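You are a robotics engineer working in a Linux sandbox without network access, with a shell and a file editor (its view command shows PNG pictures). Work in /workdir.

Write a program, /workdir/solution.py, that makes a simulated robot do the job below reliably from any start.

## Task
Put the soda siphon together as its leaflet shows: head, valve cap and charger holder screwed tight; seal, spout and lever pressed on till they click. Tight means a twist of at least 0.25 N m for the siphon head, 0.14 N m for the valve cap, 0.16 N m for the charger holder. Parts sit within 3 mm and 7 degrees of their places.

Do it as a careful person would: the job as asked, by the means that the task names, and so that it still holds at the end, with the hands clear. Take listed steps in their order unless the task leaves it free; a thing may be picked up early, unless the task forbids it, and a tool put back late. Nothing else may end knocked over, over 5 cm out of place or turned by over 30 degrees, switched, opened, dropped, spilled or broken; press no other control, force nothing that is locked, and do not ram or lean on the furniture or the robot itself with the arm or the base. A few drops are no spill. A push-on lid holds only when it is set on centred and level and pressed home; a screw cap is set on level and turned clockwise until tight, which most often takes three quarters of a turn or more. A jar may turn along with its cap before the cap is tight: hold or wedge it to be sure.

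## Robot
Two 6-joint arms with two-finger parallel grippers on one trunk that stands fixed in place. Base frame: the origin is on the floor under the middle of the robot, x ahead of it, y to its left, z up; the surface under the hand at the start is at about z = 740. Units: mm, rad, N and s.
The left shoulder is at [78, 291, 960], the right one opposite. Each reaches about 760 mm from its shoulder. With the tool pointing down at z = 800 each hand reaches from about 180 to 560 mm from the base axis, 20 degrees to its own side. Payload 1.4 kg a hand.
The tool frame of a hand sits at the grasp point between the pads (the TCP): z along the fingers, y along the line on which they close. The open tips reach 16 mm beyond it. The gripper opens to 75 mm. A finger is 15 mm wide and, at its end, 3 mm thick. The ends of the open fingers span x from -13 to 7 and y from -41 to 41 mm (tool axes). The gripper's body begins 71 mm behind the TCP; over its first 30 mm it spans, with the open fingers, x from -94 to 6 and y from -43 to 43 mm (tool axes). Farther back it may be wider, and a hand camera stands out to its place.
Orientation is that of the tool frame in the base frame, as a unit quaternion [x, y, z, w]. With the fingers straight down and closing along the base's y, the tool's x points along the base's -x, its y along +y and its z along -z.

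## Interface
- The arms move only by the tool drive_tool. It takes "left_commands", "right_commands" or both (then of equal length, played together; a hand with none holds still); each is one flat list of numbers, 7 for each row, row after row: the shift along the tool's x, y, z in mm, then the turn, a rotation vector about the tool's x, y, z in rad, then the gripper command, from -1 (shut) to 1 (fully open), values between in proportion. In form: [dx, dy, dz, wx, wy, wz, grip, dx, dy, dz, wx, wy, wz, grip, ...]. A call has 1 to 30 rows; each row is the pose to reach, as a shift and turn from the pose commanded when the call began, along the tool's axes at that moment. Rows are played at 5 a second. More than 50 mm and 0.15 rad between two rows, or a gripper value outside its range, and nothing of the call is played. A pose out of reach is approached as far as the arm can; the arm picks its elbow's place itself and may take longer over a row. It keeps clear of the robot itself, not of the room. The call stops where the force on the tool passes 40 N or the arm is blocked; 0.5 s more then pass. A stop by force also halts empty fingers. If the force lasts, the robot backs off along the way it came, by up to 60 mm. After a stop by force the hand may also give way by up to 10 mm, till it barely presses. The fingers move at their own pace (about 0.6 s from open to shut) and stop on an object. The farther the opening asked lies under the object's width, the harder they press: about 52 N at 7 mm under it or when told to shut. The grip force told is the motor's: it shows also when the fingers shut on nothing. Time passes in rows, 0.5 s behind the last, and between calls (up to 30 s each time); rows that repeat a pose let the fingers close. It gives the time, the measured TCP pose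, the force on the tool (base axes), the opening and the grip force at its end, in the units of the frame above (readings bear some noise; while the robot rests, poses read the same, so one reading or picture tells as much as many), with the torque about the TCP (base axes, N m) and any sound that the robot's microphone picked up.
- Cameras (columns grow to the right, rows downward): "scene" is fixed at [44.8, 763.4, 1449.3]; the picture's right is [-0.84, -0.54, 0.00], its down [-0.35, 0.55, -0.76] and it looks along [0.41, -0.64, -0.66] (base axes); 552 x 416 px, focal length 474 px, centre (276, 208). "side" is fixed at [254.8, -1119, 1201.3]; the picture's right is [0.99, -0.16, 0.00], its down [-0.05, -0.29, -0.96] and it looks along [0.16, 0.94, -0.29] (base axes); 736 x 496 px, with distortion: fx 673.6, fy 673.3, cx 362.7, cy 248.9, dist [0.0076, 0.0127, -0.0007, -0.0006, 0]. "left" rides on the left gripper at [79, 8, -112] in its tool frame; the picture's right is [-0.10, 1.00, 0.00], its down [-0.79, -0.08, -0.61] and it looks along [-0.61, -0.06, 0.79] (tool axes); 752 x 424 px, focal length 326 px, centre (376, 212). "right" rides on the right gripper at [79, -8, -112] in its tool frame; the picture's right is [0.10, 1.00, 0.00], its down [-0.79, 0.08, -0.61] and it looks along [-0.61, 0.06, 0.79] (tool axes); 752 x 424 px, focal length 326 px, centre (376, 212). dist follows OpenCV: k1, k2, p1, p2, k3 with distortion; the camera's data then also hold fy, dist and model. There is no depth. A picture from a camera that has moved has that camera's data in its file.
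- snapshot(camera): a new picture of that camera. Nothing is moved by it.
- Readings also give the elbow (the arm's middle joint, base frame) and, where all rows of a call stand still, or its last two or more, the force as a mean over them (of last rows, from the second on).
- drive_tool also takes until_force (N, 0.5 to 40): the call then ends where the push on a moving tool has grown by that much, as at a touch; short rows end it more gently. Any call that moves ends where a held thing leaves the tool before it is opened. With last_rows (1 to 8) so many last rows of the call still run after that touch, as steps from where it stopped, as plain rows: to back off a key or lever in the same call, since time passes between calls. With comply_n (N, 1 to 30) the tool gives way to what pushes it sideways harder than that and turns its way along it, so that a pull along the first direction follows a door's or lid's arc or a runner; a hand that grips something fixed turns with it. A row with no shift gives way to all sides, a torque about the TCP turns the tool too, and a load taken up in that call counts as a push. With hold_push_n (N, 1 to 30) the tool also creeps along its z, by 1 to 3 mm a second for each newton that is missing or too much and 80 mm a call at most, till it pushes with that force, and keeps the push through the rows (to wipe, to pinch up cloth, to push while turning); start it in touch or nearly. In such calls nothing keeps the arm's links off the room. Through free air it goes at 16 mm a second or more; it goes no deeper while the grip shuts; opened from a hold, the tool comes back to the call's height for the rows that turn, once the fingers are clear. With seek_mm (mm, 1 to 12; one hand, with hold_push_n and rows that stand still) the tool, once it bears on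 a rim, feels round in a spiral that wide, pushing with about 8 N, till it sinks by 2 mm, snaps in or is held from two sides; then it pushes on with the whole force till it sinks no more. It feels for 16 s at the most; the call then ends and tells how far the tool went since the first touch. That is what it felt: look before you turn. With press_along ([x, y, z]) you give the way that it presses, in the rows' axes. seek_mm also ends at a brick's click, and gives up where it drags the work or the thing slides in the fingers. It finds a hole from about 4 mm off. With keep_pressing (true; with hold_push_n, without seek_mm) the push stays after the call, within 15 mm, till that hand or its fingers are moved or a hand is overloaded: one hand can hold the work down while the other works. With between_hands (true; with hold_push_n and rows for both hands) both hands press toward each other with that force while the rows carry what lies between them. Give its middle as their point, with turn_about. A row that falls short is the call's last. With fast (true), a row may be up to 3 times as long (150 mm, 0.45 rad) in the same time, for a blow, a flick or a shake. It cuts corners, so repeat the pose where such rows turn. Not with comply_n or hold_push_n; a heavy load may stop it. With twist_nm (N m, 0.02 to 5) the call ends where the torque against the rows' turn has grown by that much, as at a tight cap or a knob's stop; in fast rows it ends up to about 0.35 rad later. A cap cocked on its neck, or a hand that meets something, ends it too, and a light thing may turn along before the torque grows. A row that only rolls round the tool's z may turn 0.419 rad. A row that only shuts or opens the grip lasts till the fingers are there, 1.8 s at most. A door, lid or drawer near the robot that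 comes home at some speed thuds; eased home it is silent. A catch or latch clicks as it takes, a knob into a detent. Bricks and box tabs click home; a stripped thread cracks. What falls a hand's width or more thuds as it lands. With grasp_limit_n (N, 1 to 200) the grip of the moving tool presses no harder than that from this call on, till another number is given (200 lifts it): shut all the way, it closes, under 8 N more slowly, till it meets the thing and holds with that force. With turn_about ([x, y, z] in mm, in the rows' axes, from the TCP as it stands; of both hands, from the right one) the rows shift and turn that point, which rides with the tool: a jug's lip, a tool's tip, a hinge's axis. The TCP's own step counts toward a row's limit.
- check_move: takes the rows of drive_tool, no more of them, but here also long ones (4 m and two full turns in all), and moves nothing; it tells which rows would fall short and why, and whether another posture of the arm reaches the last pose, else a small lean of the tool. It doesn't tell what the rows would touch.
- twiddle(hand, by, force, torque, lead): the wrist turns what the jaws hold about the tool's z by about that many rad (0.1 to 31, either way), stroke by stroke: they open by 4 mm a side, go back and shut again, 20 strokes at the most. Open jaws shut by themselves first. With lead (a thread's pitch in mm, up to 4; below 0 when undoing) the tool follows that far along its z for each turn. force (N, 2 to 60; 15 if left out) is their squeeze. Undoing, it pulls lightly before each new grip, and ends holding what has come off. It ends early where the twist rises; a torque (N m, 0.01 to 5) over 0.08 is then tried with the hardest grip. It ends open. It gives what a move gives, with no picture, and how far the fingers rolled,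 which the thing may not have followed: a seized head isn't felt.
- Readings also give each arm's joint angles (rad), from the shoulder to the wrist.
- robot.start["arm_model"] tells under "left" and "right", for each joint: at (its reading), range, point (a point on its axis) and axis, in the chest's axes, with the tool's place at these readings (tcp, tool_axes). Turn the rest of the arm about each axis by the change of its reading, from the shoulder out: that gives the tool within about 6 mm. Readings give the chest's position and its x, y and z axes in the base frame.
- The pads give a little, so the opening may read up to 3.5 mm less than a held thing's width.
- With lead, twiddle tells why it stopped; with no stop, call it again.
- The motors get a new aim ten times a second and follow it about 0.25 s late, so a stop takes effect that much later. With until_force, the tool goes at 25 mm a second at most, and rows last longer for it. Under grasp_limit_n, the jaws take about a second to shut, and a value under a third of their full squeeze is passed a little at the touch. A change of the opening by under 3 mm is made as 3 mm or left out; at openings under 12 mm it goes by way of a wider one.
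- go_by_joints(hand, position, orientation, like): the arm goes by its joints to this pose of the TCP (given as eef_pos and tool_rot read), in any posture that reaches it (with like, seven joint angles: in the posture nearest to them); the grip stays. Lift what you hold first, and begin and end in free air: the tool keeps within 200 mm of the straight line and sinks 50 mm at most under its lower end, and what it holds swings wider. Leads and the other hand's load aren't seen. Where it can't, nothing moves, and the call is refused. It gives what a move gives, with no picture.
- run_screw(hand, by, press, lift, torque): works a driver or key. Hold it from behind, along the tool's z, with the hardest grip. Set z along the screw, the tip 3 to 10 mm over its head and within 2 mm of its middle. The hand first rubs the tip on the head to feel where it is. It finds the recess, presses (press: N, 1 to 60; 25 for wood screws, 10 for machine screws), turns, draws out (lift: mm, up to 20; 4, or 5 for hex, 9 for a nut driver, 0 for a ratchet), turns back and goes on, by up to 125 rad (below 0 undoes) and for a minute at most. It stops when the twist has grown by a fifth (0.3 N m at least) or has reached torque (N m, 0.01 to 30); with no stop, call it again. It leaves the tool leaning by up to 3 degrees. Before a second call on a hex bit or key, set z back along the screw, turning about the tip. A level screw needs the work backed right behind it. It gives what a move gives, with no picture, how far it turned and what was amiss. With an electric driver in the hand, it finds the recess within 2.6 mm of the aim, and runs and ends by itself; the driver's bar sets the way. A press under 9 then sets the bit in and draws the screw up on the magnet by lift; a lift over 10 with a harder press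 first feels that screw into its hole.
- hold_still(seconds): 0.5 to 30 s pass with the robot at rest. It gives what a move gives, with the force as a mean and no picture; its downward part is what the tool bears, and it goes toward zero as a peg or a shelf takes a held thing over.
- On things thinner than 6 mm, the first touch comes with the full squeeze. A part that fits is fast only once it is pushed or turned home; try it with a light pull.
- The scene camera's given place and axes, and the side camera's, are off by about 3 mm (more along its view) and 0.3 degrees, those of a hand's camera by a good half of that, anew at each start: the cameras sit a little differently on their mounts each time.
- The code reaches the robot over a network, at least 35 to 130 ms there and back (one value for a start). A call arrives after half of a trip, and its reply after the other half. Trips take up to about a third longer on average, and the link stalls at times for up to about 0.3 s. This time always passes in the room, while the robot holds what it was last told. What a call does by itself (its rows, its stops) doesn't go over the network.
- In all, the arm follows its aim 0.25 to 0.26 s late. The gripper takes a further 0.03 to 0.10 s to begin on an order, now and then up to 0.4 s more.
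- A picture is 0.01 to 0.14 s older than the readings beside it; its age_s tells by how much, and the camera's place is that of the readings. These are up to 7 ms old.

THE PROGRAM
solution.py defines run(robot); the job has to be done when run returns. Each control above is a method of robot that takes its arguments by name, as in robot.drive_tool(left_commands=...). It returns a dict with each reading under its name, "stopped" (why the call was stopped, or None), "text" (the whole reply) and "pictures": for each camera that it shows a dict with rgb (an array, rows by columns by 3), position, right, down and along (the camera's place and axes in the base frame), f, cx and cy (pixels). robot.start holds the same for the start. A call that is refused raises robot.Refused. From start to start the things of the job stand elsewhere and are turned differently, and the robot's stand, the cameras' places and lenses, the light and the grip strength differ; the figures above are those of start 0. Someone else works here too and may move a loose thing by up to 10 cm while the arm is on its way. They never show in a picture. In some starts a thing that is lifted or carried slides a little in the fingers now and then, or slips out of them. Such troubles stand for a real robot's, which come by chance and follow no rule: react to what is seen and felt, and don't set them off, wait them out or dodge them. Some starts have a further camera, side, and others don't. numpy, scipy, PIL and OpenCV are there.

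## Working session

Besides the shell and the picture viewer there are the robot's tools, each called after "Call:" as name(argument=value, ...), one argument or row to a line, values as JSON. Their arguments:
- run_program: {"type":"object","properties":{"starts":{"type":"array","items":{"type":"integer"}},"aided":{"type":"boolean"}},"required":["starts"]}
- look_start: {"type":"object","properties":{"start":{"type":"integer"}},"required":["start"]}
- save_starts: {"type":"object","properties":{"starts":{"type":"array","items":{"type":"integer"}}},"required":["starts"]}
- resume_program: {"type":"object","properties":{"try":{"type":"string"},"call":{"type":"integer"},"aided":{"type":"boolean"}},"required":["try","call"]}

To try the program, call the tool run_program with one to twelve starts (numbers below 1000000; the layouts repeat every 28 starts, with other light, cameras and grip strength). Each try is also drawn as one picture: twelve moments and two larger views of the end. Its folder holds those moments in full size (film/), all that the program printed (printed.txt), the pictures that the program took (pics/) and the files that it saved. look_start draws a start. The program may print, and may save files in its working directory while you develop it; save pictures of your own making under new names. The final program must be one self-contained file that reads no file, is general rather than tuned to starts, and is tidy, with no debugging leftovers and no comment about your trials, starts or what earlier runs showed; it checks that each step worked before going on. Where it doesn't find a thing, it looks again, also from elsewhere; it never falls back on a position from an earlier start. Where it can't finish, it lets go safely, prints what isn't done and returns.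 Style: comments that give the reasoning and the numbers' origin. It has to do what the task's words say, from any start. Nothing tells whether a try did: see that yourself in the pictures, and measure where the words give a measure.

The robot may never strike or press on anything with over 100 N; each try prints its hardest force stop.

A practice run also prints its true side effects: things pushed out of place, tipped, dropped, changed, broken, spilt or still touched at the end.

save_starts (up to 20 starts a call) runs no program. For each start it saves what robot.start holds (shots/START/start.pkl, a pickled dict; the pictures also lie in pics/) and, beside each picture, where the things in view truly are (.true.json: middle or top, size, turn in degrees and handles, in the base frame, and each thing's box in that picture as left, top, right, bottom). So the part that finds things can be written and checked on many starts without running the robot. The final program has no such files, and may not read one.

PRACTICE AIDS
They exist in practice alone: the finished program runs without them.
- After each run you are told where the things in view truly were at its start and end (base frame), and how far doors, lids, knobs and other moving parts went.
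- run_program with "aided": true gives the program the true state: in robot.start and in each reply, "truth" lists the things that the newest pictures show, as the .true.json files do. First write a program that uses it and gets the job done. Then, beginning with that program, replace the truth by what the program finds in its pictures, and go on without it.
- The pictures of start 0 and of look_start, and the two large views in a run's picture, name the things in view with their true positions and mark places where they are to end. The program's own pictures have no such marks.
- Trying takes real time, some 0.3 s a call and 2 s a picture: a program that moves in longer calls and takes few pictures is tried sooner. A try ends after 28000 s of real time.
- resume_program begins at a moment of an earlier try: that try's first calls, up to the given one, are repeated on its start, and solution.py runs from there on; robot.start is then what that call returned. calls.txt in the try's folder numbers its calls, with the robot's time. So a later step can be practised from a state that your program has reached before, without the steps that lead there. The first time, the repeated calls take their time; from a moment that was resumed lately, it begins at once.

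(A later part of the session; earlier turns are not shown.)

```bash
cd /workdir && grep -a 'PECK head\|^!! mount\|>> pick head\|>> set_down head\|<< release head\|<< release gasket\|<< release riser\|<< release sleeve' runs/052_start3000/log.txt | sed -E 's/ +/ /g; s/\[ /[/g' | sed -n '1,48p' | cut -c1-170; for r in runs/052_* runs/051_*; do echo -n "${r#runs/}:"; for p in collar sleeve riser gasket head piston spring cap spout seal charger holder lever; do echo -n " ${p:0:3}=$(grep -a -c "PECK $p" $r/log.txt)"; done; echo; done
```

```text
<< release sleeve [0.4 -0.3 -0.1 0.1 0.2] yaw -65.3 {'sleeve': ([395.0, -79.0, 898.0], [869.0, 928.0], 0, -135.0), 'head': ([552.0, -18.0, 771.0], [740.0, 802.0], 0, -126
!! mount something is in the way at the riser
<< release riser [0.1 -0. -0.2 -0. -0. ] yaw -150.1 {'riser': ([394.0, -79.0, 846.0], [756.0, 935.0], 0, -162.0), 'head': ([552.0, -18.0, 771.0], [740.0, 802.0], 0, -126.
<< release gasket [0.4 -0.5 2.1 0.8 -4.9] yaw 34.8 {'gasket': ([394.0, -80.0, 936.0], [931.0, 941.0], 5, -95.0), 'head': ([552.0, -18.0, 771.0], [740.0, 802.0], 0, -126.0
>> pick head
PECK head False aim [0. 0.] from [-0.48 0.32 31.1 -0.16 0.22] to [1.7 -0.01 12.58 -0.83 -0.04]
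PECK head False aim [-0.13 0.11] from [-4.89 0.53 24.73 0.99 -0.33] to [2.69 -0.29 13.52 0.16 -0.49]
PECK head False aim [0.02 -0.24] from [-2.98 -0.18 24.91 0.23 0.2 ] to [2.78 -0.84 16.41 -0.37 0.1 ]
PECK head False aim [0.18 0.23] from [-0.91 2.08 31.41 0.47 -0.29] to [1.09 0.32 16.11 0.07 -0.4 ]
PECK head False aim [-0.33 -0.06] from [-1.74 -0.85 27.56 0.33 0.22] to [0.17 -0.23 25.7 0.29 0.16]
PECK head False aim [0.32 -0.2 ] from [-0.26 0.23 31.78 0.03 -0.16] to [1.45 -0.5 24.07 -0.31 -0.08]
PECK head False aim [-0.11 0.4 ] from [-2.4 -1.11 30.01 0.36 -0.14] to [-0.5 0.48 24.59 0.37 0.03]
PECK head False aim [-0.21 -0.4 ] from [1.13 -0.62 32.08 -0.18 0.11] to [0.36 -0.97 13.52 -0.44 -0.09]
PECK head False aim [0.45 0.16] from [0.11 0.01 26.14 -0.01 -0.06] to [0.84 0.45 15.9 -0.12 -0.12]
PECK head False aim [-0.47 0.2 ] from [0.14 -0.4 33.6 -0.55 0.1 ] to [-0.47 0.13 13.31 -0.02 0.36]
PECK head False aim [0.23 -0.49] from [-3.17 -0.32 25.1 0.58 -0.13] to [0.44 -0.77 12.99 0.34 -0.1 ]
PECK head False aim [0.17 0.54] from [1.12 0.99 34.33 -0.24 0.05] to [0.54 0.23 13.37 -0.47 0.29]
PECK head False aim [-0.51 -0.29] from [-0.89 -1.41 27.19 0.03 0.17] to [-0.01 -0.17 12.94 -0.07 0.18]
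PECK head False aim [0.6 -0.13] from [0.54 1.38 28.21 0.19 -0.23] to [0.01 -0.76 12.58 0.16 0.26]
PECK head False aim [-0.36 0.52] from [-2.41 0.5 24.03 0.05 -0.12] to [0.33 0.41 12.66 -0.22 -0.28]
PECK head False aim [-0.09 -0.65] from [-0.64 -1.31 31.92 0.22 0.05] to [0.13 -0.71 12.68 0.14 0.09]
!! mount the head doesn't go in
PECK head False aim [0. 0.] from [0.09 -0.01 32.21 0.06 0.03] to [1.28 -0.01 13.11 -0.08 -0.02]
PECK head False aim [-0.13 0.11] from [-0.18 -0.21 29.18 -0.05 -0.05] to [0.27 -0.61 12.59 0.03 0.4 ]
PECK head False aim [0.02 -0.24] from [0.63 0.97 26.72 -0.35 -0.37] to [-0.25 0.22 23.18 -0.18 -0.28]
PECK head False aim [0.18 0.23] from [0.45 -0.88 31.17 0.05 0.34] to [0.73 0.11 16.34 -0.07 0.24]
PECK head False aim [-0.33 -0.06] from [0.68 0.4 30.97 -0.3 0.13] to [-0.33 0.37 15.79 -0.19 0. ]
PECK head False aim [0.32 -0.2 ] from [-0.27 0.63 29.95 0.34 0.04] to [0.17 -0.6 16.25 0.09 -0.07]
PECK head False aim [-0.11 0.4 ] from [0.58 -0.38 29.73 -0.03 0.07] to [-0.24 -0.47 16.41 0.21 0.69]
PECK head False aim [-0.21 -0.4 ] from [-0.62 1.29 31.92 0.02 -0.83] to [-0.02 -0.7 25.24 -0.46 -0.69]
PECK head False aim [0.45 0.16] from [0.47 0.31 32.35 0.28 -0.26] to [1.4 0.47 16.85 0.46 -0.04]
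PECK head False aim [-0.47 0.2 ] from [-0.89 0.45 31.15 -0.04 0.06] to [0.59 0.16 12.89 -0.44 -0.03]
PECK head False aim [0.23 -0.49] from [-0.77 -1.06 25.39 0.16 0.07] to [0.21 -0.64 16.22 0.2 0.26]
PECK head False aim [0.17 0.54] from [0.47 1.48 31.83 0.15 -0.15] to [0.34 0.54 16.68 -0.07 -0.13]
PECK head False aim [-0.51 -0.29] from [0.42 -1.12 33.84 -0.24 0.11] to [-0.64 -1.2 13.48 0.19 0.41]
PECK head False aim [0.6 -0.13] from [1.24 -0.28 28.33 -0.36 -0.1 ] to [1.19 -0.76 16.05 -0.13 0.28]
PECK head False aim [-0.36 0.52] from [0.42 0.65 30.59 -0.17 -0.17] to [0.4 0.82 15.79 0.03 -0.16]
PECK head False aim [-0.09 -0.65] from [-0.22 -0.35 30.54 0.12 -0.1 ] to [0.9 -0.85 13.25 -0.04 -0.21]
!! mount the head doesn't go in
>> set_down head
>> pick head
PECK head False aim [0. 0.] from [0.78 0.88 33.26 -0.32 -0.07] to [-0.49 1.73 13.01 0.09 -0.47]
PECK head False aim [-0.13 0.11] from [-1.52 -0.69 26.52 0.41 0.42] to [-0.24 1.3 13.22 -0.14 -0.07]
PECK head False aim [0.02 -0.24] from [-0.72 -0.86 25.01 -0.01 0.41] to [1. 0.83 13.19 -0.37 0.05]
PECK head True aim [0.18 0.23] from [0.65 0.97 30.54 -0.03 0.24] to [0.22 -0.03 8.28 -0.03 0.3 ]
<< release head [-0.3 0. 8.2 -0. -0.1] yaw -18.5 {'head': ([408.0, -80.0, 951.0], [920.0, 982.0], 0, -51.0)}
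!! mount INJECTED cap
!! mount INJECTED charger
052_start2996: col=2 sle=2 ris=1 gas=1 hea=1 pis=1 spr=1 cap=3 spo=1 sea=1 cha=2 hol=2 lev=1
052_start2997: col=1 sle=1 ris=3 gas=1 hea=1 pis=1 spr=1 cap=2 spo=1 sea=2 cha=1 hol=3 lev=1
052_start3000: col=2 sle=12 ris=2 gas=1 hea=36 pis=4 spr=1 cap=1 spo=1 sea=2 cha=1 hol=3 lev=2
052_start3004: col=1 sle=1 ris=1 gas=1 hea=14 pis=1 spr=2 cap=1 spo=1 sea=1 cha=3 hol=1 lev=2
052_start3005: col=1 sle=1 ris=1 gas=1 hea=0 pis=0 spr=0 cap=0 spo=0 sea=0 cha=0 hol=0 lev=0
052_start3008: col=2 sle=1 ris=1 gas=1 hea=1 pis=1 spr=1 cap=9 spo=1 sea=4 cha=4 hol=2 lev=1
052_start3009: col=1 sle=2 ris=1 gas=1 hea=2 pis=1 spr=2 cap=66 spo=1 sea=1 cha=14 hol=1 lev=6
052_start3012: col=1 sle=4 ris=1 gas=1 hea=1 pis=1 spr=1 cap=1 spo=1 sea=1 cha=1 hol=1 lev=9
052_start3016: col=1 sle=1 ris=1 gas=1 hea=1 pis=2 spr=1 cap=2 spo=2 sea=1 cha=1 hol=1 lev=2
052_start3018: col=2 sle=1 ris=1 gas=1 hea=2 pis=1 spr=1 cap=2 spo=1 sea=23 cha=1 hol=2 lev=4
051_start2968: col=1 sle=1 ris=1 gas=1 hea=7 pis=1 spr=1 cap=1 spo=2 sea=1 cha=4 hol=2 lev=1
051_start2969: col=7 sle=2 ris=1 gas=1 hea=2 pis=1 spr=2 cap=1 spo=13 sea=1 cha=1 hol=1 lev=1
051_start2973: col=1 sle=1 ris=2 gas=1 hea=1 pis=1 spr=1 cap=3 spo=10 sea=1 cha=1 hol=2 lev=9
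051_start2974: col=1 sle=2 ris=5 gas=1 hea=1 pis=1 spr=1 cap=1 spo=1 sea=0 cha=0 hol=0 lev=0
051_start2976: col=3 sle=1 ris=1 gas=1 hea=4 pis=1 spr=15 cap=1 spo=1 sea=1 cha=1 hol=7 lev=0
051_start2979: col=2 sle=2 ris=1 gas=1 hea=0 pis=0 spr=0 cap=0 spo=0 sea=0 cha=0 hol=0 lev=0
051_start2982: col=2 sle=1 ris=1 gas=1 hea=2 pis=1 spr=2 cap=1 spo=1 sea=1 cha=2 hol=3 lev=1
051_start2983: col=1 sle=2 ris=1 gas=1 hea=3 pis=1 spr=7 cap=1 spo=1 sea=1 cha=1 hol=1 lev=2
051_start2985: col=3 sle=1 ris=2 gas=1 hea=2 pis=1 spr=2 cap=1 spo=1 sea=4 cha=2 hol=1 lev=1
051_start2999: col=2 sle=2 ris=1 gas=1 hea=1 pis=2 spr=1 cap=2 spo=2 sea=2 cha=1 hol=5 lev=5
```

```bash
cd /workdir; wc -l src/*.py
```

```text
   288 src/a_geometry.py
   103 src/b_parts.py
   149 src/c_arm.py
   143 src/d_belief.py
   222 src/e_pictures.py
   329 src/f_sight.py
   256 src/g_motion.py
   383 src/h_plans.py
   489 src/i_skills.py
   213 src/j_fasten.py
   133 src/k_job.py
    93 src/z_debug.py
  2801 total
```

```bash
cd /workdir; cat src/b_parts.py src/f_sight.py
```

```text
# ---------------------------------------------------------------------------
# The parts. Each is drawn upright as it is fitted, its origin at the middle of its lower end.
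# Sizes (mm) were measured by fitting these outlines to close pictures from several sides.
# ---------------------------------------------------------------------------

NOTHING, BLUE, RED, ORANGE, YELLOW, BRASS, GREEN, BLACK, WHITE, SLATE, METAL, THREAD, WOOD, PAPER, ROBOT = range(15)


def tube(colour, radius, a, b):
    """A round rod from a to b."""
    length = math.dist(a, b)
    return Lathe(colour, [(0, 0), (radius, 0), (radius, length), (0, length)], a, np.subtract(b, a), creases=False)


def head_arm(degrees, length, half_width, rounding):
    """One of the three flat arms of the head, with rounded corners at its end."""
    plan = [(10, half_width)] + [(length - rounding * (1 - math.cos(a)), half_width - rounding * (1 - math.sin(a)))
                                 for a in np.radians([0, 30, 60, 90])]
    corners = [(x, side * y, z) for x, y in plan for side in (-1, 1) for z in (29.2, 39.95)]
    return Block(GREEN, apply(turn("z", degrees), corners))


def head_pin(at):
    return Lathe(BRASS, [(0, 40), (3.8, 40), (3.8, 49.6), (2.9, 51.4), (0, 51.4)], at)


INLET, SPOUT_PIN, LEVER_PIN = (51.4, 0, 0), (-37.7, 0, 0), (0, 32.6, 0)
SPOUT_PATH = [(x, 0, z) for x, z in ((0, 19.2), (0, 24.9), (2.3, 29.3), (7.5, 31.4), (25.8, 31.4), (31.4, 28.5), (46, 5.4))]

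SHAPES = {
    "bottle": Shape(ring(BLACK, 0, 44.6, 0, 17),
                    Lathe(METAL, [(0, 1), (44, 1), *[(17 + 27 * math.cos(a), 119.5 + 38.3 * math.sin(a))
                                                     for a in np.radians(range(0, 91, 15))], (0, 157.8)], creases=False),
                    ring(METAL, 12.9, 17.6, 157.8, 171), ring(THREAD, 12.9, 17.7, 171, 185), step=7),
    "collar": Shape(ring(BLUE, 18.5, 28, 0, 9)),
    "sleeve": Shape(Lathe(WHITE, [(8.7, 0), (12.3, 0), (12.3, 56), (17.4, 56), (17.4, 59.1), (8.7, 59.1), (8.7, 0)])),
    "riser": Shape(Lathe(YELLOW, [(0, 0), (4, 0), (4, 157.5), (8.4, 172.3), (15.8, 172.3), (15.8, 175.4), (4.9, 175.4),
                                  (4.7, 178.3), (3.3, 180), (0, 180)])),
    "gasket": Shape(ring(RED, 5.7, 17, 0, 5.9)),
    "head": Shape(Lathe(GREEN, [(0, 26), (18.5, 26), (18.5, 0), (23.2, 0), (23.2, 40), (0, 40)]),
                  ring(BRASS, 6.7, 11.2, 40, 62), ring(BRASS, 9.9, 13.3, 40, 49.2, INLET),
                  head_pin(SPOUT_PIN), head_pin(LEVER_PIN),
                  head_arm(0, 64.1, 14.1, 7), head_arm(180, 48.3, 11.3, 5), head_arm(90, 42.1, 8.5, 6), step=4),
    "piston": Shape(Lathe(BRASS, [(0, 0), (6.3, 0), (6.3, 6.7), (2.4, 6.7), (2.4, 33), (1.8, 35.6), (0, 35.6)]), step=3),
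    "spring": Shape(ring(METAL, 4.4, 5.6, 0, 12.8), step=3),
    "cap": Shape(Lathe(BLACK, [(12, 0), (16, 0), (16, 15), (3.3, 15), (3.3, 12.5), (12, 12.5), (12, 0)]), step=4),
    "spout": Shape(Lathe(METAL, [(0, 14), (4, 14), (4, 0), (7.7, 0), (7.7, 19.2), (0, 19.2)]),
                   *[tube(METAL, 4.9, a, b) for a, b in zip(SPOUT_PATH, SPOUT_PATH[1:])], step=4),
    "seal": Shape(ring(ORANGE, 4.3, 9.5, 0, 9.7), step=3),
    "charger": Shape(Lathe(SLATE, [(0, 0), (4.2, 0), (4.2, 9.8), (8.9, 18), (8.9, 55.6), (7.4, 61), (4.4, 64),
                                   (0, 64)]), step=4),
    "holder": Shape(Lathe(GREEN, [(0, 69), (11.2, 68.9), (11.2, 12), (14.2, 11.9), (14.2, 0), (17.3, 0), (17.3, 12.3),
                                  (14.8, 12.4), (14.8, 68), (10, 73), (0, 73)])),
    "lever": Shape(Lathe(BLACK, [(0, 14), (4, 14), (4, 0), (7.9, 0), (7.9, 44), (0, 44)]),
                   Block(BLACK, [(x, side * w, z) for x, w in ((0, 7), (73, 10.3), (77, 6.2))
                                 for side in (-1, 1) for z in (37.4, 43.8)]), step=4),
    # Not parts, but in the way: the draining block, and the A3 leaflet that leans back by 27 degrees.
    "block": Shape(box(WOOD, (-90, 90), (-28, 28), (0, 38)), step=8),
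    "leaflet": Shape(Block(PAPER, [(x + d, y, z) for x, z in ((0, 0), (134, 265)) for d in (0, 2) for y in (-210, 210)]),
                     step=14),
}

ROUND = set(SHAPES) - {"head", "spout", "lever", "block", "leaflet"}

# How each may rest on the table, by its turn about its x axis; the usual way first. The odd angles
# are those of a part lying on its wide end and its narrow one.
RESTS = {name: [turn("x", tilt) for tilt in tilts] for name, tilts in {
    "bottle": [0], "collar": [0], "sleeve": [0, 84.8, 180], "riser": [86], "gasket": [0], "head": [0],
    "piston": [0, 98.4], "spring": [0, 90], "cap": [0, 90, 180], "spout": [92, -92], "seal": [0, 90],
    "charger": [0, 90], "holder": [92.6, 0], "lever": [90, -90], "block": [0], "leaflet": [0]}.items()}
# A head that has fallen may lie on any of these faces of its hull.
RESTS["head"] += [turn("x", tilt) @ turn("z", spin) for tilt, spin in (
    (90, -9), (61, -153), (66, 143), (36, -110), (123, -156), (147, 139), (153, -153), (167, -113), (180, 0))]

# The rests in which a part may be set down on its way: it stays put, and can be taken up again.
SETTLED = {name: rests[name == "charger":1 if name in ("spring", "seal") else 2] for name, rests in RESTS.items()}


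def usual(name, T):
    """Whether a thing rests the way it nearly always does."""
    return abs(T[2, 2] - RESTS[name][0][2, 2]) < 0.15


def bearings(rest, step, spins):
    """The ways to point a thing in a rest. One will do for a thing that stands on an axis about which it spins."""
    return range(0, 360, 360 if spins and abs(rest[2, 2]) > 0.99 else step)


def lowest(name, T):
    return apply(T, SHAPES[name].skin)[:, 2].min()


def highest(name, T):
    return apply(T, SHAPES[name].skin)[:, 2].max()


def resting(name, rest, x, y, degrees):
    """The pose of a thing on the table with its middle over (x, y)."""
    T = turn("z", degrees) @ rest
    middle = apply(T, SHAPES[name].middle)
    return shift(x - middle[0], y - middle[1], TABLE - lowest(name, T)) @ T


# ---------------------------------------------------------------------------
# Finding things on the table and following them
# ---------------------------------------------------------------------------

# The colour that leads to each thing (None: any small patch of edges). Things are sought in this order,
# the unmistakable ones first, so that they are accounted for when the plain ones are sought.
CUES = {"head": GREEN, "collar": BLUE, "gasket": RED, "block": WOOD, "riser": YELLOW, "holder": GREEN,
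        "bottle": None, "seal": ORANGE, "cap": BLACK, "lever": BLACK, "piston": BRASS, "sleeve": None,
        "charger": SLATE, "spout": None, "spring": None}
PLAIN = {"bottle", "sleeve", "charger", "spout", "spring"}
CELL = 10
PLACES = np.mgrid[150:801:CELL, -600:601:CELL].transpose(1, 2, 0)  # a grid over the table


def depth_within(mask):
    """How far each of the places lies inside a patch of them."""
    return CELL * (cv2.distanceTransform(np.uint8(mask), cv2.DIST_L2, 5) - 0.5)


def level_frame(name, T):
    """The base's axes at a thing's middle."""
    return pose(apply(T, SHAPES[name].middle))


def resting_spread(name, T, mm, degrees):
    """The spread of a thing that may have slid and turned on the table. A fallen head may rock as well."""
    rise, tilt = (0.05, 0.05) if abs(T[2, 2]) > 0.99 else (1.5, 4) if name == "head" else (0.25, 0.5)
    A = adjoint(inv(T) @ level_frame(name, T))
    return A @ np.diag(sigmas((mm, mm, rise), (tilt, tilt, degrees)) ** 2) @ A.T


class Sight(Belief):
    def __init__(self):
        super().__init__()
        self.opening = dict.fromkeys(SIDE, OPEN)
        self.whites = {hand: [] for hand in SIDE}
        self.strayed = set(CUES)  # things that haven't been found yet, or weren't where they should be
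        self.support = {}  # how well the pictures bore out each find
        # For each of the places: how far it is from the table's edge, and whether nothing unknown lies on it.
        self.inland, self.vacant = np.full(PLACES.shape[:2], 99, np.float32), None

    def placed(self):
        return [name for name in self.things() if self.root(name) not in self.strayed and name not in self.strayed]

    def bodies(self, *but):
        return ([(SHAPES[name], self.pose(name)) for name in self.placed() if name not in but]
                + [body for hand in SIDE if hand not in but for body in gripper(hand, self.pose(hand), self.opening[hand])])

    def state(self):
        return {hand: (self.read[hand], self.q[hand], self.opening[hand]) for hand in SIDE}

    def restore(self, state):
        for hand, (T, q, self.opening[hand]) in state.items():
            self.note(hand, T, q)

    def develop(self, hand, data):
        """A picture with the state of the arms it was taken in."""
        picture = Picture(data, self.pose(hand + " eye"))
        picture.hand, picture.state = hand, self.state()
        uv = np.mgrid[4:picture.size[0]:12, 4:picture.size[1]:12].reshape(2, -1).T
        # The table is the bright, nearly grey surface within reach.
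        rgb, far = picture.smooth[uv[:, 1], uv[:, 0]], np.linalg.norm(picture.on_plane(uv, TABLE)[:, :2], axis=1)
        grey = rgb[(far < 720) & (rgb.min(axis=1) > 0.7 * rgb.max(axis=1)) & (rgb.max(axis=1) > 100)]
        if len(grey) > 150 or not self.whites[hand]:
            self.whites[hand].append(np.median(grey if len(grey) else rgb, axis=0))
        picture.balance(np.median(self.whites[hand], axis=0))
        return picture

    def recall(self, picture):
        """Goes back to the moment of a picture; gives the name of its camera."""
        self.restore(picture.state)
        picture.T = self.pose(picture.hand + " eye")
        return picture.hand + " eye"

    def see_fingers(self, picture):
        """Learns how the camera sits on its hand."""
        for side in (-1, 1):
            eye, hand = self.recall(picture), picture.hand
            T = self.pose(hand) @ shift(y=side * self.opening[hand] / 2)
            H = self.relative(hand, eye, T)
            fit = Fit(picture, FINGERTIPS[side], T, H @ self.P @ H.T, [])
            if fit.edges > 0.6:
                self.learn(H, fit.information / 4, fit.pull / 4)

    def unsettle(self, name, share=1.0):
        """Admits that a thing may have moved a little: slid or swung between the pads, or slid on the table."""
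        root = self.root(name)
        if root in SIDE:
            self.loosen(name, share * sigmas((1, 0.15, 1), (0.8, 2, 0.8)), self.pose(root) @ shift(z=10))
        else:
            self.loosen(root, share * sigmas((1, 1, 0), (0, 0, 1)), level_frame(root, self.pose(root)))

    def match(self, picture, name, slack=0.0):
        """Fits a thing to a picture, with so many mm more doubt than is known of."""
        T, H = self.pose(name), self.relative(name, self.recall(picture))
        A = adjoint(pose(SHAPES[name].middle))
        spread = H @ self.P @ H.T + A @ np.diag(sigmas(slack, slack / 3) ** 2) @ A.T
        fit = Fit(picture, SHAPES[name], T, spread, self.bodies(name))
        fit.visible = fit.outline.shown > 0.25 or len(fit.outline) >= 30
        # In the hand's shadow a colour may be lost, and the edges alone have to convince.
        # The spout mirrors the table along its outline, so half of its edges may not show.
        coloured = fit.colour > 0.2 or not fit.tinted or name in PLAIN
        enough = 0.4 if name == "spout" else 0.5 if coloured else 0.68
        fit.good = fit.edges > enough and fit.visible and fit.off @ fit.off < 30
        return fit, H

    def see(self, picture, wanted, others=True):
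        """Learns from the things in a picture. Tells of each in view whether it was where it should be.

        Plain things are easily mistaken, so they count only if they are wanted; those get a wider search too.
        """
        seen = {}
        for name in [name for name in CUES if name in self.placed() and (name in wanted or (others and name not in PLAIN))]:
            fit, H = self.match(picture, name)
            if name in wanted and fit.edges < 0.75 and fit.visible:
                wide, _ = self.match(picture, name, 4.0)
                if wide.good and wide.edges > fit.edges + 0.1:
                    self.loosen(picture.hand, sigmas(3, 0.5))
                    self.unsettle(name, 3)
                    fit, H = self.match(picture, name)
            if fit.good and (name in wanted or self.parent[name] or fit.outline.shown > 0.5):
                self.learn(H, fit.information, fit.pull)
                seen[name] = True
            elif fit.outline.shown > 0.6 and len(fit.outline) >= 16:
                seen[name] = False
        return seen

    def unexplained(self, picture, mask, name, margin=0):
        """A mask at half size, less what lies out of reach, on other things or within a margin of them."""
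        v, u = np.nonzero(mask[::2, ::2])
        x, y, _ = picture.on_plane(2 * np.c_[u, v], TABLE + 10).T
        # A tall thing at the end of the arms' reach hides the table some way beyond.
        u, v = (a[(x > 130) & (np.hypot(x - 60, np.abs(y) - 300) < 830) & (np.abs(y) < 720)] for a in (u, v))
        free = np.isinf(cast(self.bodies(name), picture.eye, picture.rays(2 * np.c_[u, v]))[0])
        masks = np.zeros((2, *mask[::2, ::2].shape), np.uint8)
        masks[free.astype(int), v, u] = 1
        return masks[1] & ~cv2.dilate(masks[0], np.ones((2 * margin + 1,) * 2))

    def patches(self, picture, name):
        """The places of patches of a thing's colour and size on bare table, each with how far off it may be."""
        shape, cue, leads = SHAPES[name], CUES[name], []
        if name == "bottle":  # it mirrors the room, but is large enough to be tried everywhere
            places = PLACES[8::5, ::5].reshape(-1, 2)
            return [(at, 15) for at in places[picture.inside(picture.project(np.insert(places, 2, TABLE + 90, axis=1)))]]
        mask = self.unexplained(picture, picture.colours[cue] if cue else picture.steep, name)
        _, _, boxes, middles = cv2.connectedComponentsWithStats(cv2.dilate(mask, np.ones((2, 2), np.uint8)))
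        for (left, top, width, height, area), uv in zip(boxes[1:], 2 * middles[1:] - 1):
            around = picture.bare[max(2 * top - 8, 0):2 * (top + height) + 6, max(2 * left - 8, 0):2 * (left + width) + 6]
            rim = np.r_[around[0], around[-1], around[:, 0], around[:, -1]].mean()
            at = picture.on_plane(uv[None], TABLE + min(shape.middle[2], 15))[0]
            across = 2 * math.hypot(width, height) * np.linalg.norm(at - picture.eye) / picture.focus
            if area >= 7 and rim > 0.3 and 0.6 * shape.radius < across < 4.5 * shape.radius + 10:
                leads.append((at[:2], 0.35 * shape.radius + 2))
        return leads

    def on_table(self, points, margin):
        return sample(self.inland, ((points[None, :, :2] - PLACES[0, 0]) / CELL)[..., ::-1])[0] > margin

    def clutter(self, picture, name):
        """Like patches, but the 15 places on the table that have the most edges which nothing accounts for."""
        sharp = picture.steep & (cv2.morphologyEx(picture.smooth[..., 1], cv2.MORPH_GRADIENT, np.ones((3, 3))) > 12)
        v, u = np.nonzero(self.unexplained(picture, sharp, name, 3))
        size = np.clip(SHAPES[name].radius, 15, 40)
        points = picture.on_plane(2 * np.c_[np.r_[u, 0], np.r_[v, 0]], TABLE + 5)
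        cells, counts = np.unique(np.round(points[self.on_table(points, 15), :2] / size), axis=0, return_counts=True)
        return [(size * at, 0.45 * size) for at in cells[np.argsort(-counts)[:min(np.sum(counts > 4), 15)]]]

    def guesses(self, picture, name, leads):
        """The poses of a thing that one picture suggests."""
        self.recall(picture)
        shape, others = SHAPES[name], self.bodies(name)
        starts = [(9, self.pose(name), 5)] if self.parent.get(name, name) is None else []  # it may not have moved
        rests = RESTS[name] if leads == self.patches else RESTS[name][:3]  # there is too much clutter to try more
        for (at, doubt), rest in itertools.product(leads(picture, name), rests):
            tried = []
            for degrees in bearings(rest, 10 if shape.radius > 60 else 20, name in ROUND):
                T = resting(name, rest, *at, degrees)
                outline = Outline(picture, shape, T, others if shape.radius > 90 else [])
                if len(outline) >= 8 and outline.shown > 0.4:
                    reach = int(2 * doubt * picture.focus / np.linalg.norm(T[:3, 3] - picture.eye))
                    tried.append((sum(agreement(picture, outline, outline.uv, min(reach, 70))).max(), T, doubt))
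            starts += sorted(tried, key=lambda entry: -entry[0])[:2 if rest is RESTS[name][0] else 1]
        fits = [Fit(picture, shape, T, resting_spread(name, T, doubt, 7), others)
                for score, T, doubt in sorted(starts, key=lambda entry: -entry[0])[:20] if score > 0.2]
        fits = [fit for fit in fits if fit.outline.shown > 0.4]
        return [fit.T for fit in sorted(fits, key=lambda fit: -self.evidence(name, fit))[:2] if self.evidence(name, fit) > 0]

    def evidence(self, name, fit):
        """How much a fit speaks for (above zero) or against a thing being there.

        A true fit finds 65 to 95 % of its edges, one on print or on another thing 50 to 65 %. It also has its
        colour and bare table beside it, though less surely: black and metal shine, and things stand close.
        """
        if len(fit.outline) < 8:
            return 0.0
        crowded = 0 if name == "bottle" else max(0.55 - fit.apart(), 0)
        tint = np.interp(fit.colour, (0, 0.25, 0.45, 1), (-0.4, -0.1, 0, 0.2)) if fit.tinted else 0
        return max(fit.edges - 0.55 - crowded / 2 + tint, -0.25) * fit.outline.shown

    def find(self, pictures, names=CUES, near=None):
        """Seeks strayed things in some pictures, or just near a spot in them, and keeps each one's best guess."""
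        now = self.state()
        for name in [name for name in names if name in self.strayed and name not in self.parent.values()]:
            self.support[name], found, first = self.likeliest(name, pictures, near)
            if found is not None:
                self.add(name, None, found, resting_spread(name, found, 12, 4))
                self.strayed.remove(name)
                for picture in sorted(pictures, key=lambda picture: picture is not first):
                    self.see(picture, [name], False)
        self.restore(now)

    def likeliest(self, name, pictures, near):
        """The evidence for the best guess at a thing's pose, that guess or None, and the picture it came from."""
        best, found, first = 0.1, None, None
        taken = cKDTree(np.vstack([apply(T, shape.skin) for shape, T in self.bodies()]))
        for leads, source in itertools.product((self.patches, self.clutter), pictures):
            if best > (1 if leads == self.patches else 0.4):
                break
            for T in self.guesses(source, name, leads):
                middle = apply(T, SHAPES[name].middle)
                if ((found is not None and np.abs(gap(T, found) / sigmas(3, 5)).max() < 1)
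                        or (near is not None and math.dist(near[:2], middle[:2]) > 140)
                        or taken.query(middle)[0] < 8 or not self.on_table(middle[None], 0)):
                    continue
                spread, total = resting_spread(name, T, 3, 3) + self.spread(self.recall(source), None, T), 0
                for picture in pictures:
                    doubt = spread + self.spread(self.recall(picture), None, T)
                    total += self.evidence(name, Fit(picture, SHAPES[name], T, doubt, self.bodies()))
                total *= 1 if usual(name, T) else 0.75
                if total > best:
                    best, found, first = total, T, source
        return best, found, first

    def find_siphon(self, pictures):
        """Finds the bottle with the parts on it up to 10 cm from its last place, turned any way: roughly, then closely."""
        now, last, found = self.state(), self.pose("bottle"), []
        parts = [name for name in self.things() if self.root(name) == "bottle"]
        siphon = Assembly([(SHAPES[name], inv(last) @ self.pose(name)) for name in parts])
        for T in [last, *(pose(aside) @ last for aside in 75 * spins(60)[:, :3, 0])]:
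            for step, doubt in ((45, 25), (15, 6)):
                fits = np.array([[Fit(picture, siphon, start, self.spread(self.recall(picture), None, start)
                                      + resting_spread("bottle", start, doubt, 6), self.bodies()) for picture in pictures]
                                 for start in T @ spins(step if "head" in parts else 360)])
                scores = np.array([[fit.edges * fit.colour * fit.outline.shown for fit in row] for row in fits])
                best = scores.sum(axis=1).argmax()
                T = fits[best, scores[best].argmax()].T
                T = resting("bottle", pose(), *T[:2, 3], heading(T[:3, 0]))
            found.append((scores[best].max(), T))
            if found[-1][0] > 0.25:
                break
        score, T = max(found, key=lambda entry: entry[0])
        if score > 0.15:
            self.add("bottle", None, T, resting_spread("bottle", T, 5, 4))
            self.strayed.remove("bottle")
            for picture in pictures:
                self.see(picture, {"bottle", "head"} & set(parts))
        self.restore(now)

    def find_swing(self, name, pictures):
        """Finds which way a part points that may have turned on its seat. A mere fit would be content with its hub."""
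        start, swings, scores = self.local[name], np.arange(-48, 49, 6), []
        for degrees in swings:
            self.local[name] = start @ turn("z", degrees)
            fits = [self.match(picture, name)[0] for picture in pictures]
            # Seen from the side, all swings look much alike, and their scores differ by 15 edge points by chance.
            scores.append(sum((fit.edges - 0.55) * len(fit.outline) for fit in fits) - 15 * (degrees != 0) - abs(degrees) / 8)
        self.local[name] = start @ turn("z", swings[np.argmax(scores)])

    def find_spring(self, pictures):
        """Whether the spring shows in its tower, or on the tower's rim.

        Seen from above, the empty bore and the rim are black or brassy, with next to no blue in them. The coils
        are grey, and fill 40 % or more of the bore.
        """
        shares = []
        for radii, height in (((3.5, 4.5, 5.3), 61.3), ((8, 9, 10), 62)):
            points, grey = apply(self.pose("head"), np.vstack([r * spins(10)[:, :3, 0] for r in radii]) + height * UP), []
            for picture in pictures:
                self.recall(picture)
                uv, rays = picture.project(points), unit(points - picture.eye)
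                free = cast(self.bodies("spring"), picture.eye, rays)[0] > np.linalg.norm(points - picture.eye, axis=1) - 1.5
                red, _, blue = (sample(picture.smooth, uv[None])[0] / picture.white).T
                grey.extend(((blue > 0.08) & (blue > 0.45 * red))[free & picture.inside(uv) & (rays[:, 2] < -0.42)])
            shares.append(sum(grey) / max(len(grey), 30))
        self.add("spring", "head", shift(z=62), np.diag(sigmas(1, 1) ** 2))
        fit = max((self.match(picture, "spring", 3)[0] for picture in pictures), key=lambda fit: fit.edges * fit.good)
        on_rim = fit.good and fit.edges > 0.68 and not shares[0] > 0.25 > shares[1]
        self.local["spring"] = inv(self.pose("head")) @ fit.T if on_rim else shift(z=47.5)
        return bool(on_rim or shares[0] > 0.25)

    def find_leaflet(self, pictures):
        """Stands the leaflet where the pictures agree best on the print that it bears."""
        now, inks, best = self.state(), [], -np.inf
        for picture in pictures:
            self.recall(picture)
            uv = np.mgrid[0:picture.size[1]:4, 0:picture.size[0]:4][::-1]
            depth, _ = cast(self.bodies("leaflet"), picture.eye, picture.rays(uv.reshape(2, -1).T))
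            hidden = cv2.dilate(np.uint8(np.isfinite(depth)).reshape(uv.shape[1:]), np.ones((5, 5)))
            hidden[[0, -1]] = hidden[:, [0, -1]] = 1  # what lies outside a picture has no vote
            fine, broad = (cv2.GaussianBlur(picture.smooth[..., 1], (0, 0), blur)[::4, ::4] for blur in (3, 8))
            inks.append(np.clip(20 * (broad - fine) / (broad + 30), -1, 1) * (hidden == 0))
        self.restore(now)
        # Each slanting plane is tried as a long strip, in which the sheet is the best run of 28 columns.
        up, along = np.mgrid[0:1:20j, -720:721:15]
        for degrees, far in itertools.product(range(-60, 61, 2), range(450, 900, 8)):
            points = apply(turn("z", degrees), np.dstack([far + 134 * up, along, TABLE + 265 * up]))
            ink = np.array([sample(image, picture.project(points) / 4) for picture, image in zip(pictures, inks)])
            pairs = (ink.sum(axis=0) ** 2 - (ink ** 2).sum(axis=0)) / np.maximum(np.count_nonzero(ink, axis=0), 1)
            votes = np.convolve(pairs.sum(axis=0), np.ones(28), "same") * (np.abs(points[0, :, 1]) < 500)
            if votes.max() > best:
                best, T = votes.max(), turn("z", degrees) @ shift(far, along[0, votes.argmax()] - 7, TABLE)
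        self.add("leaflet", None, T, np.zeros((6, 6)))

    def find_table(self, pictures):
        """Takes the table for the hull of the largest pale patch. The floor is red, but for its thin joints."""
        now, votes = self.state(), np.zeros(PLACES.shape[:2])
        for picture in pictures:
            self.recall(picture)
            uv = picture.project(np.insert(PLACES, 2, TABLE, axis=2))
            free = np.isinf(cast(self.bodies(), picture.eye, picture.rays(uv.reshape(-1, 2)))[0]).reshape(votes.shape)
            votes += (free & picture.inside(uv)) * (sample(picture.pale.astype(np.float32), uv) - 0.5)
        self.restore(now)
        pale, other = (cv2.morphologyEx(np.uint8(mask), cv2.MORPH_OPEN, np.ones((3, 3))) for mask in (votes > 0, votes < 0))
        _, labels, sizes, _ = cv2.connectedComponentsWithStats(pale)
        hull = cv2.convexHull(cv2.findNonZero(np.uint8(labels == 1 + sizes[1:, -1].argmax())))
        table = cv2.fillConvexPoly(np.zeros_like(pale), hull, 1)
        self.inland, self.vacant = depth_within(table), table > other
```

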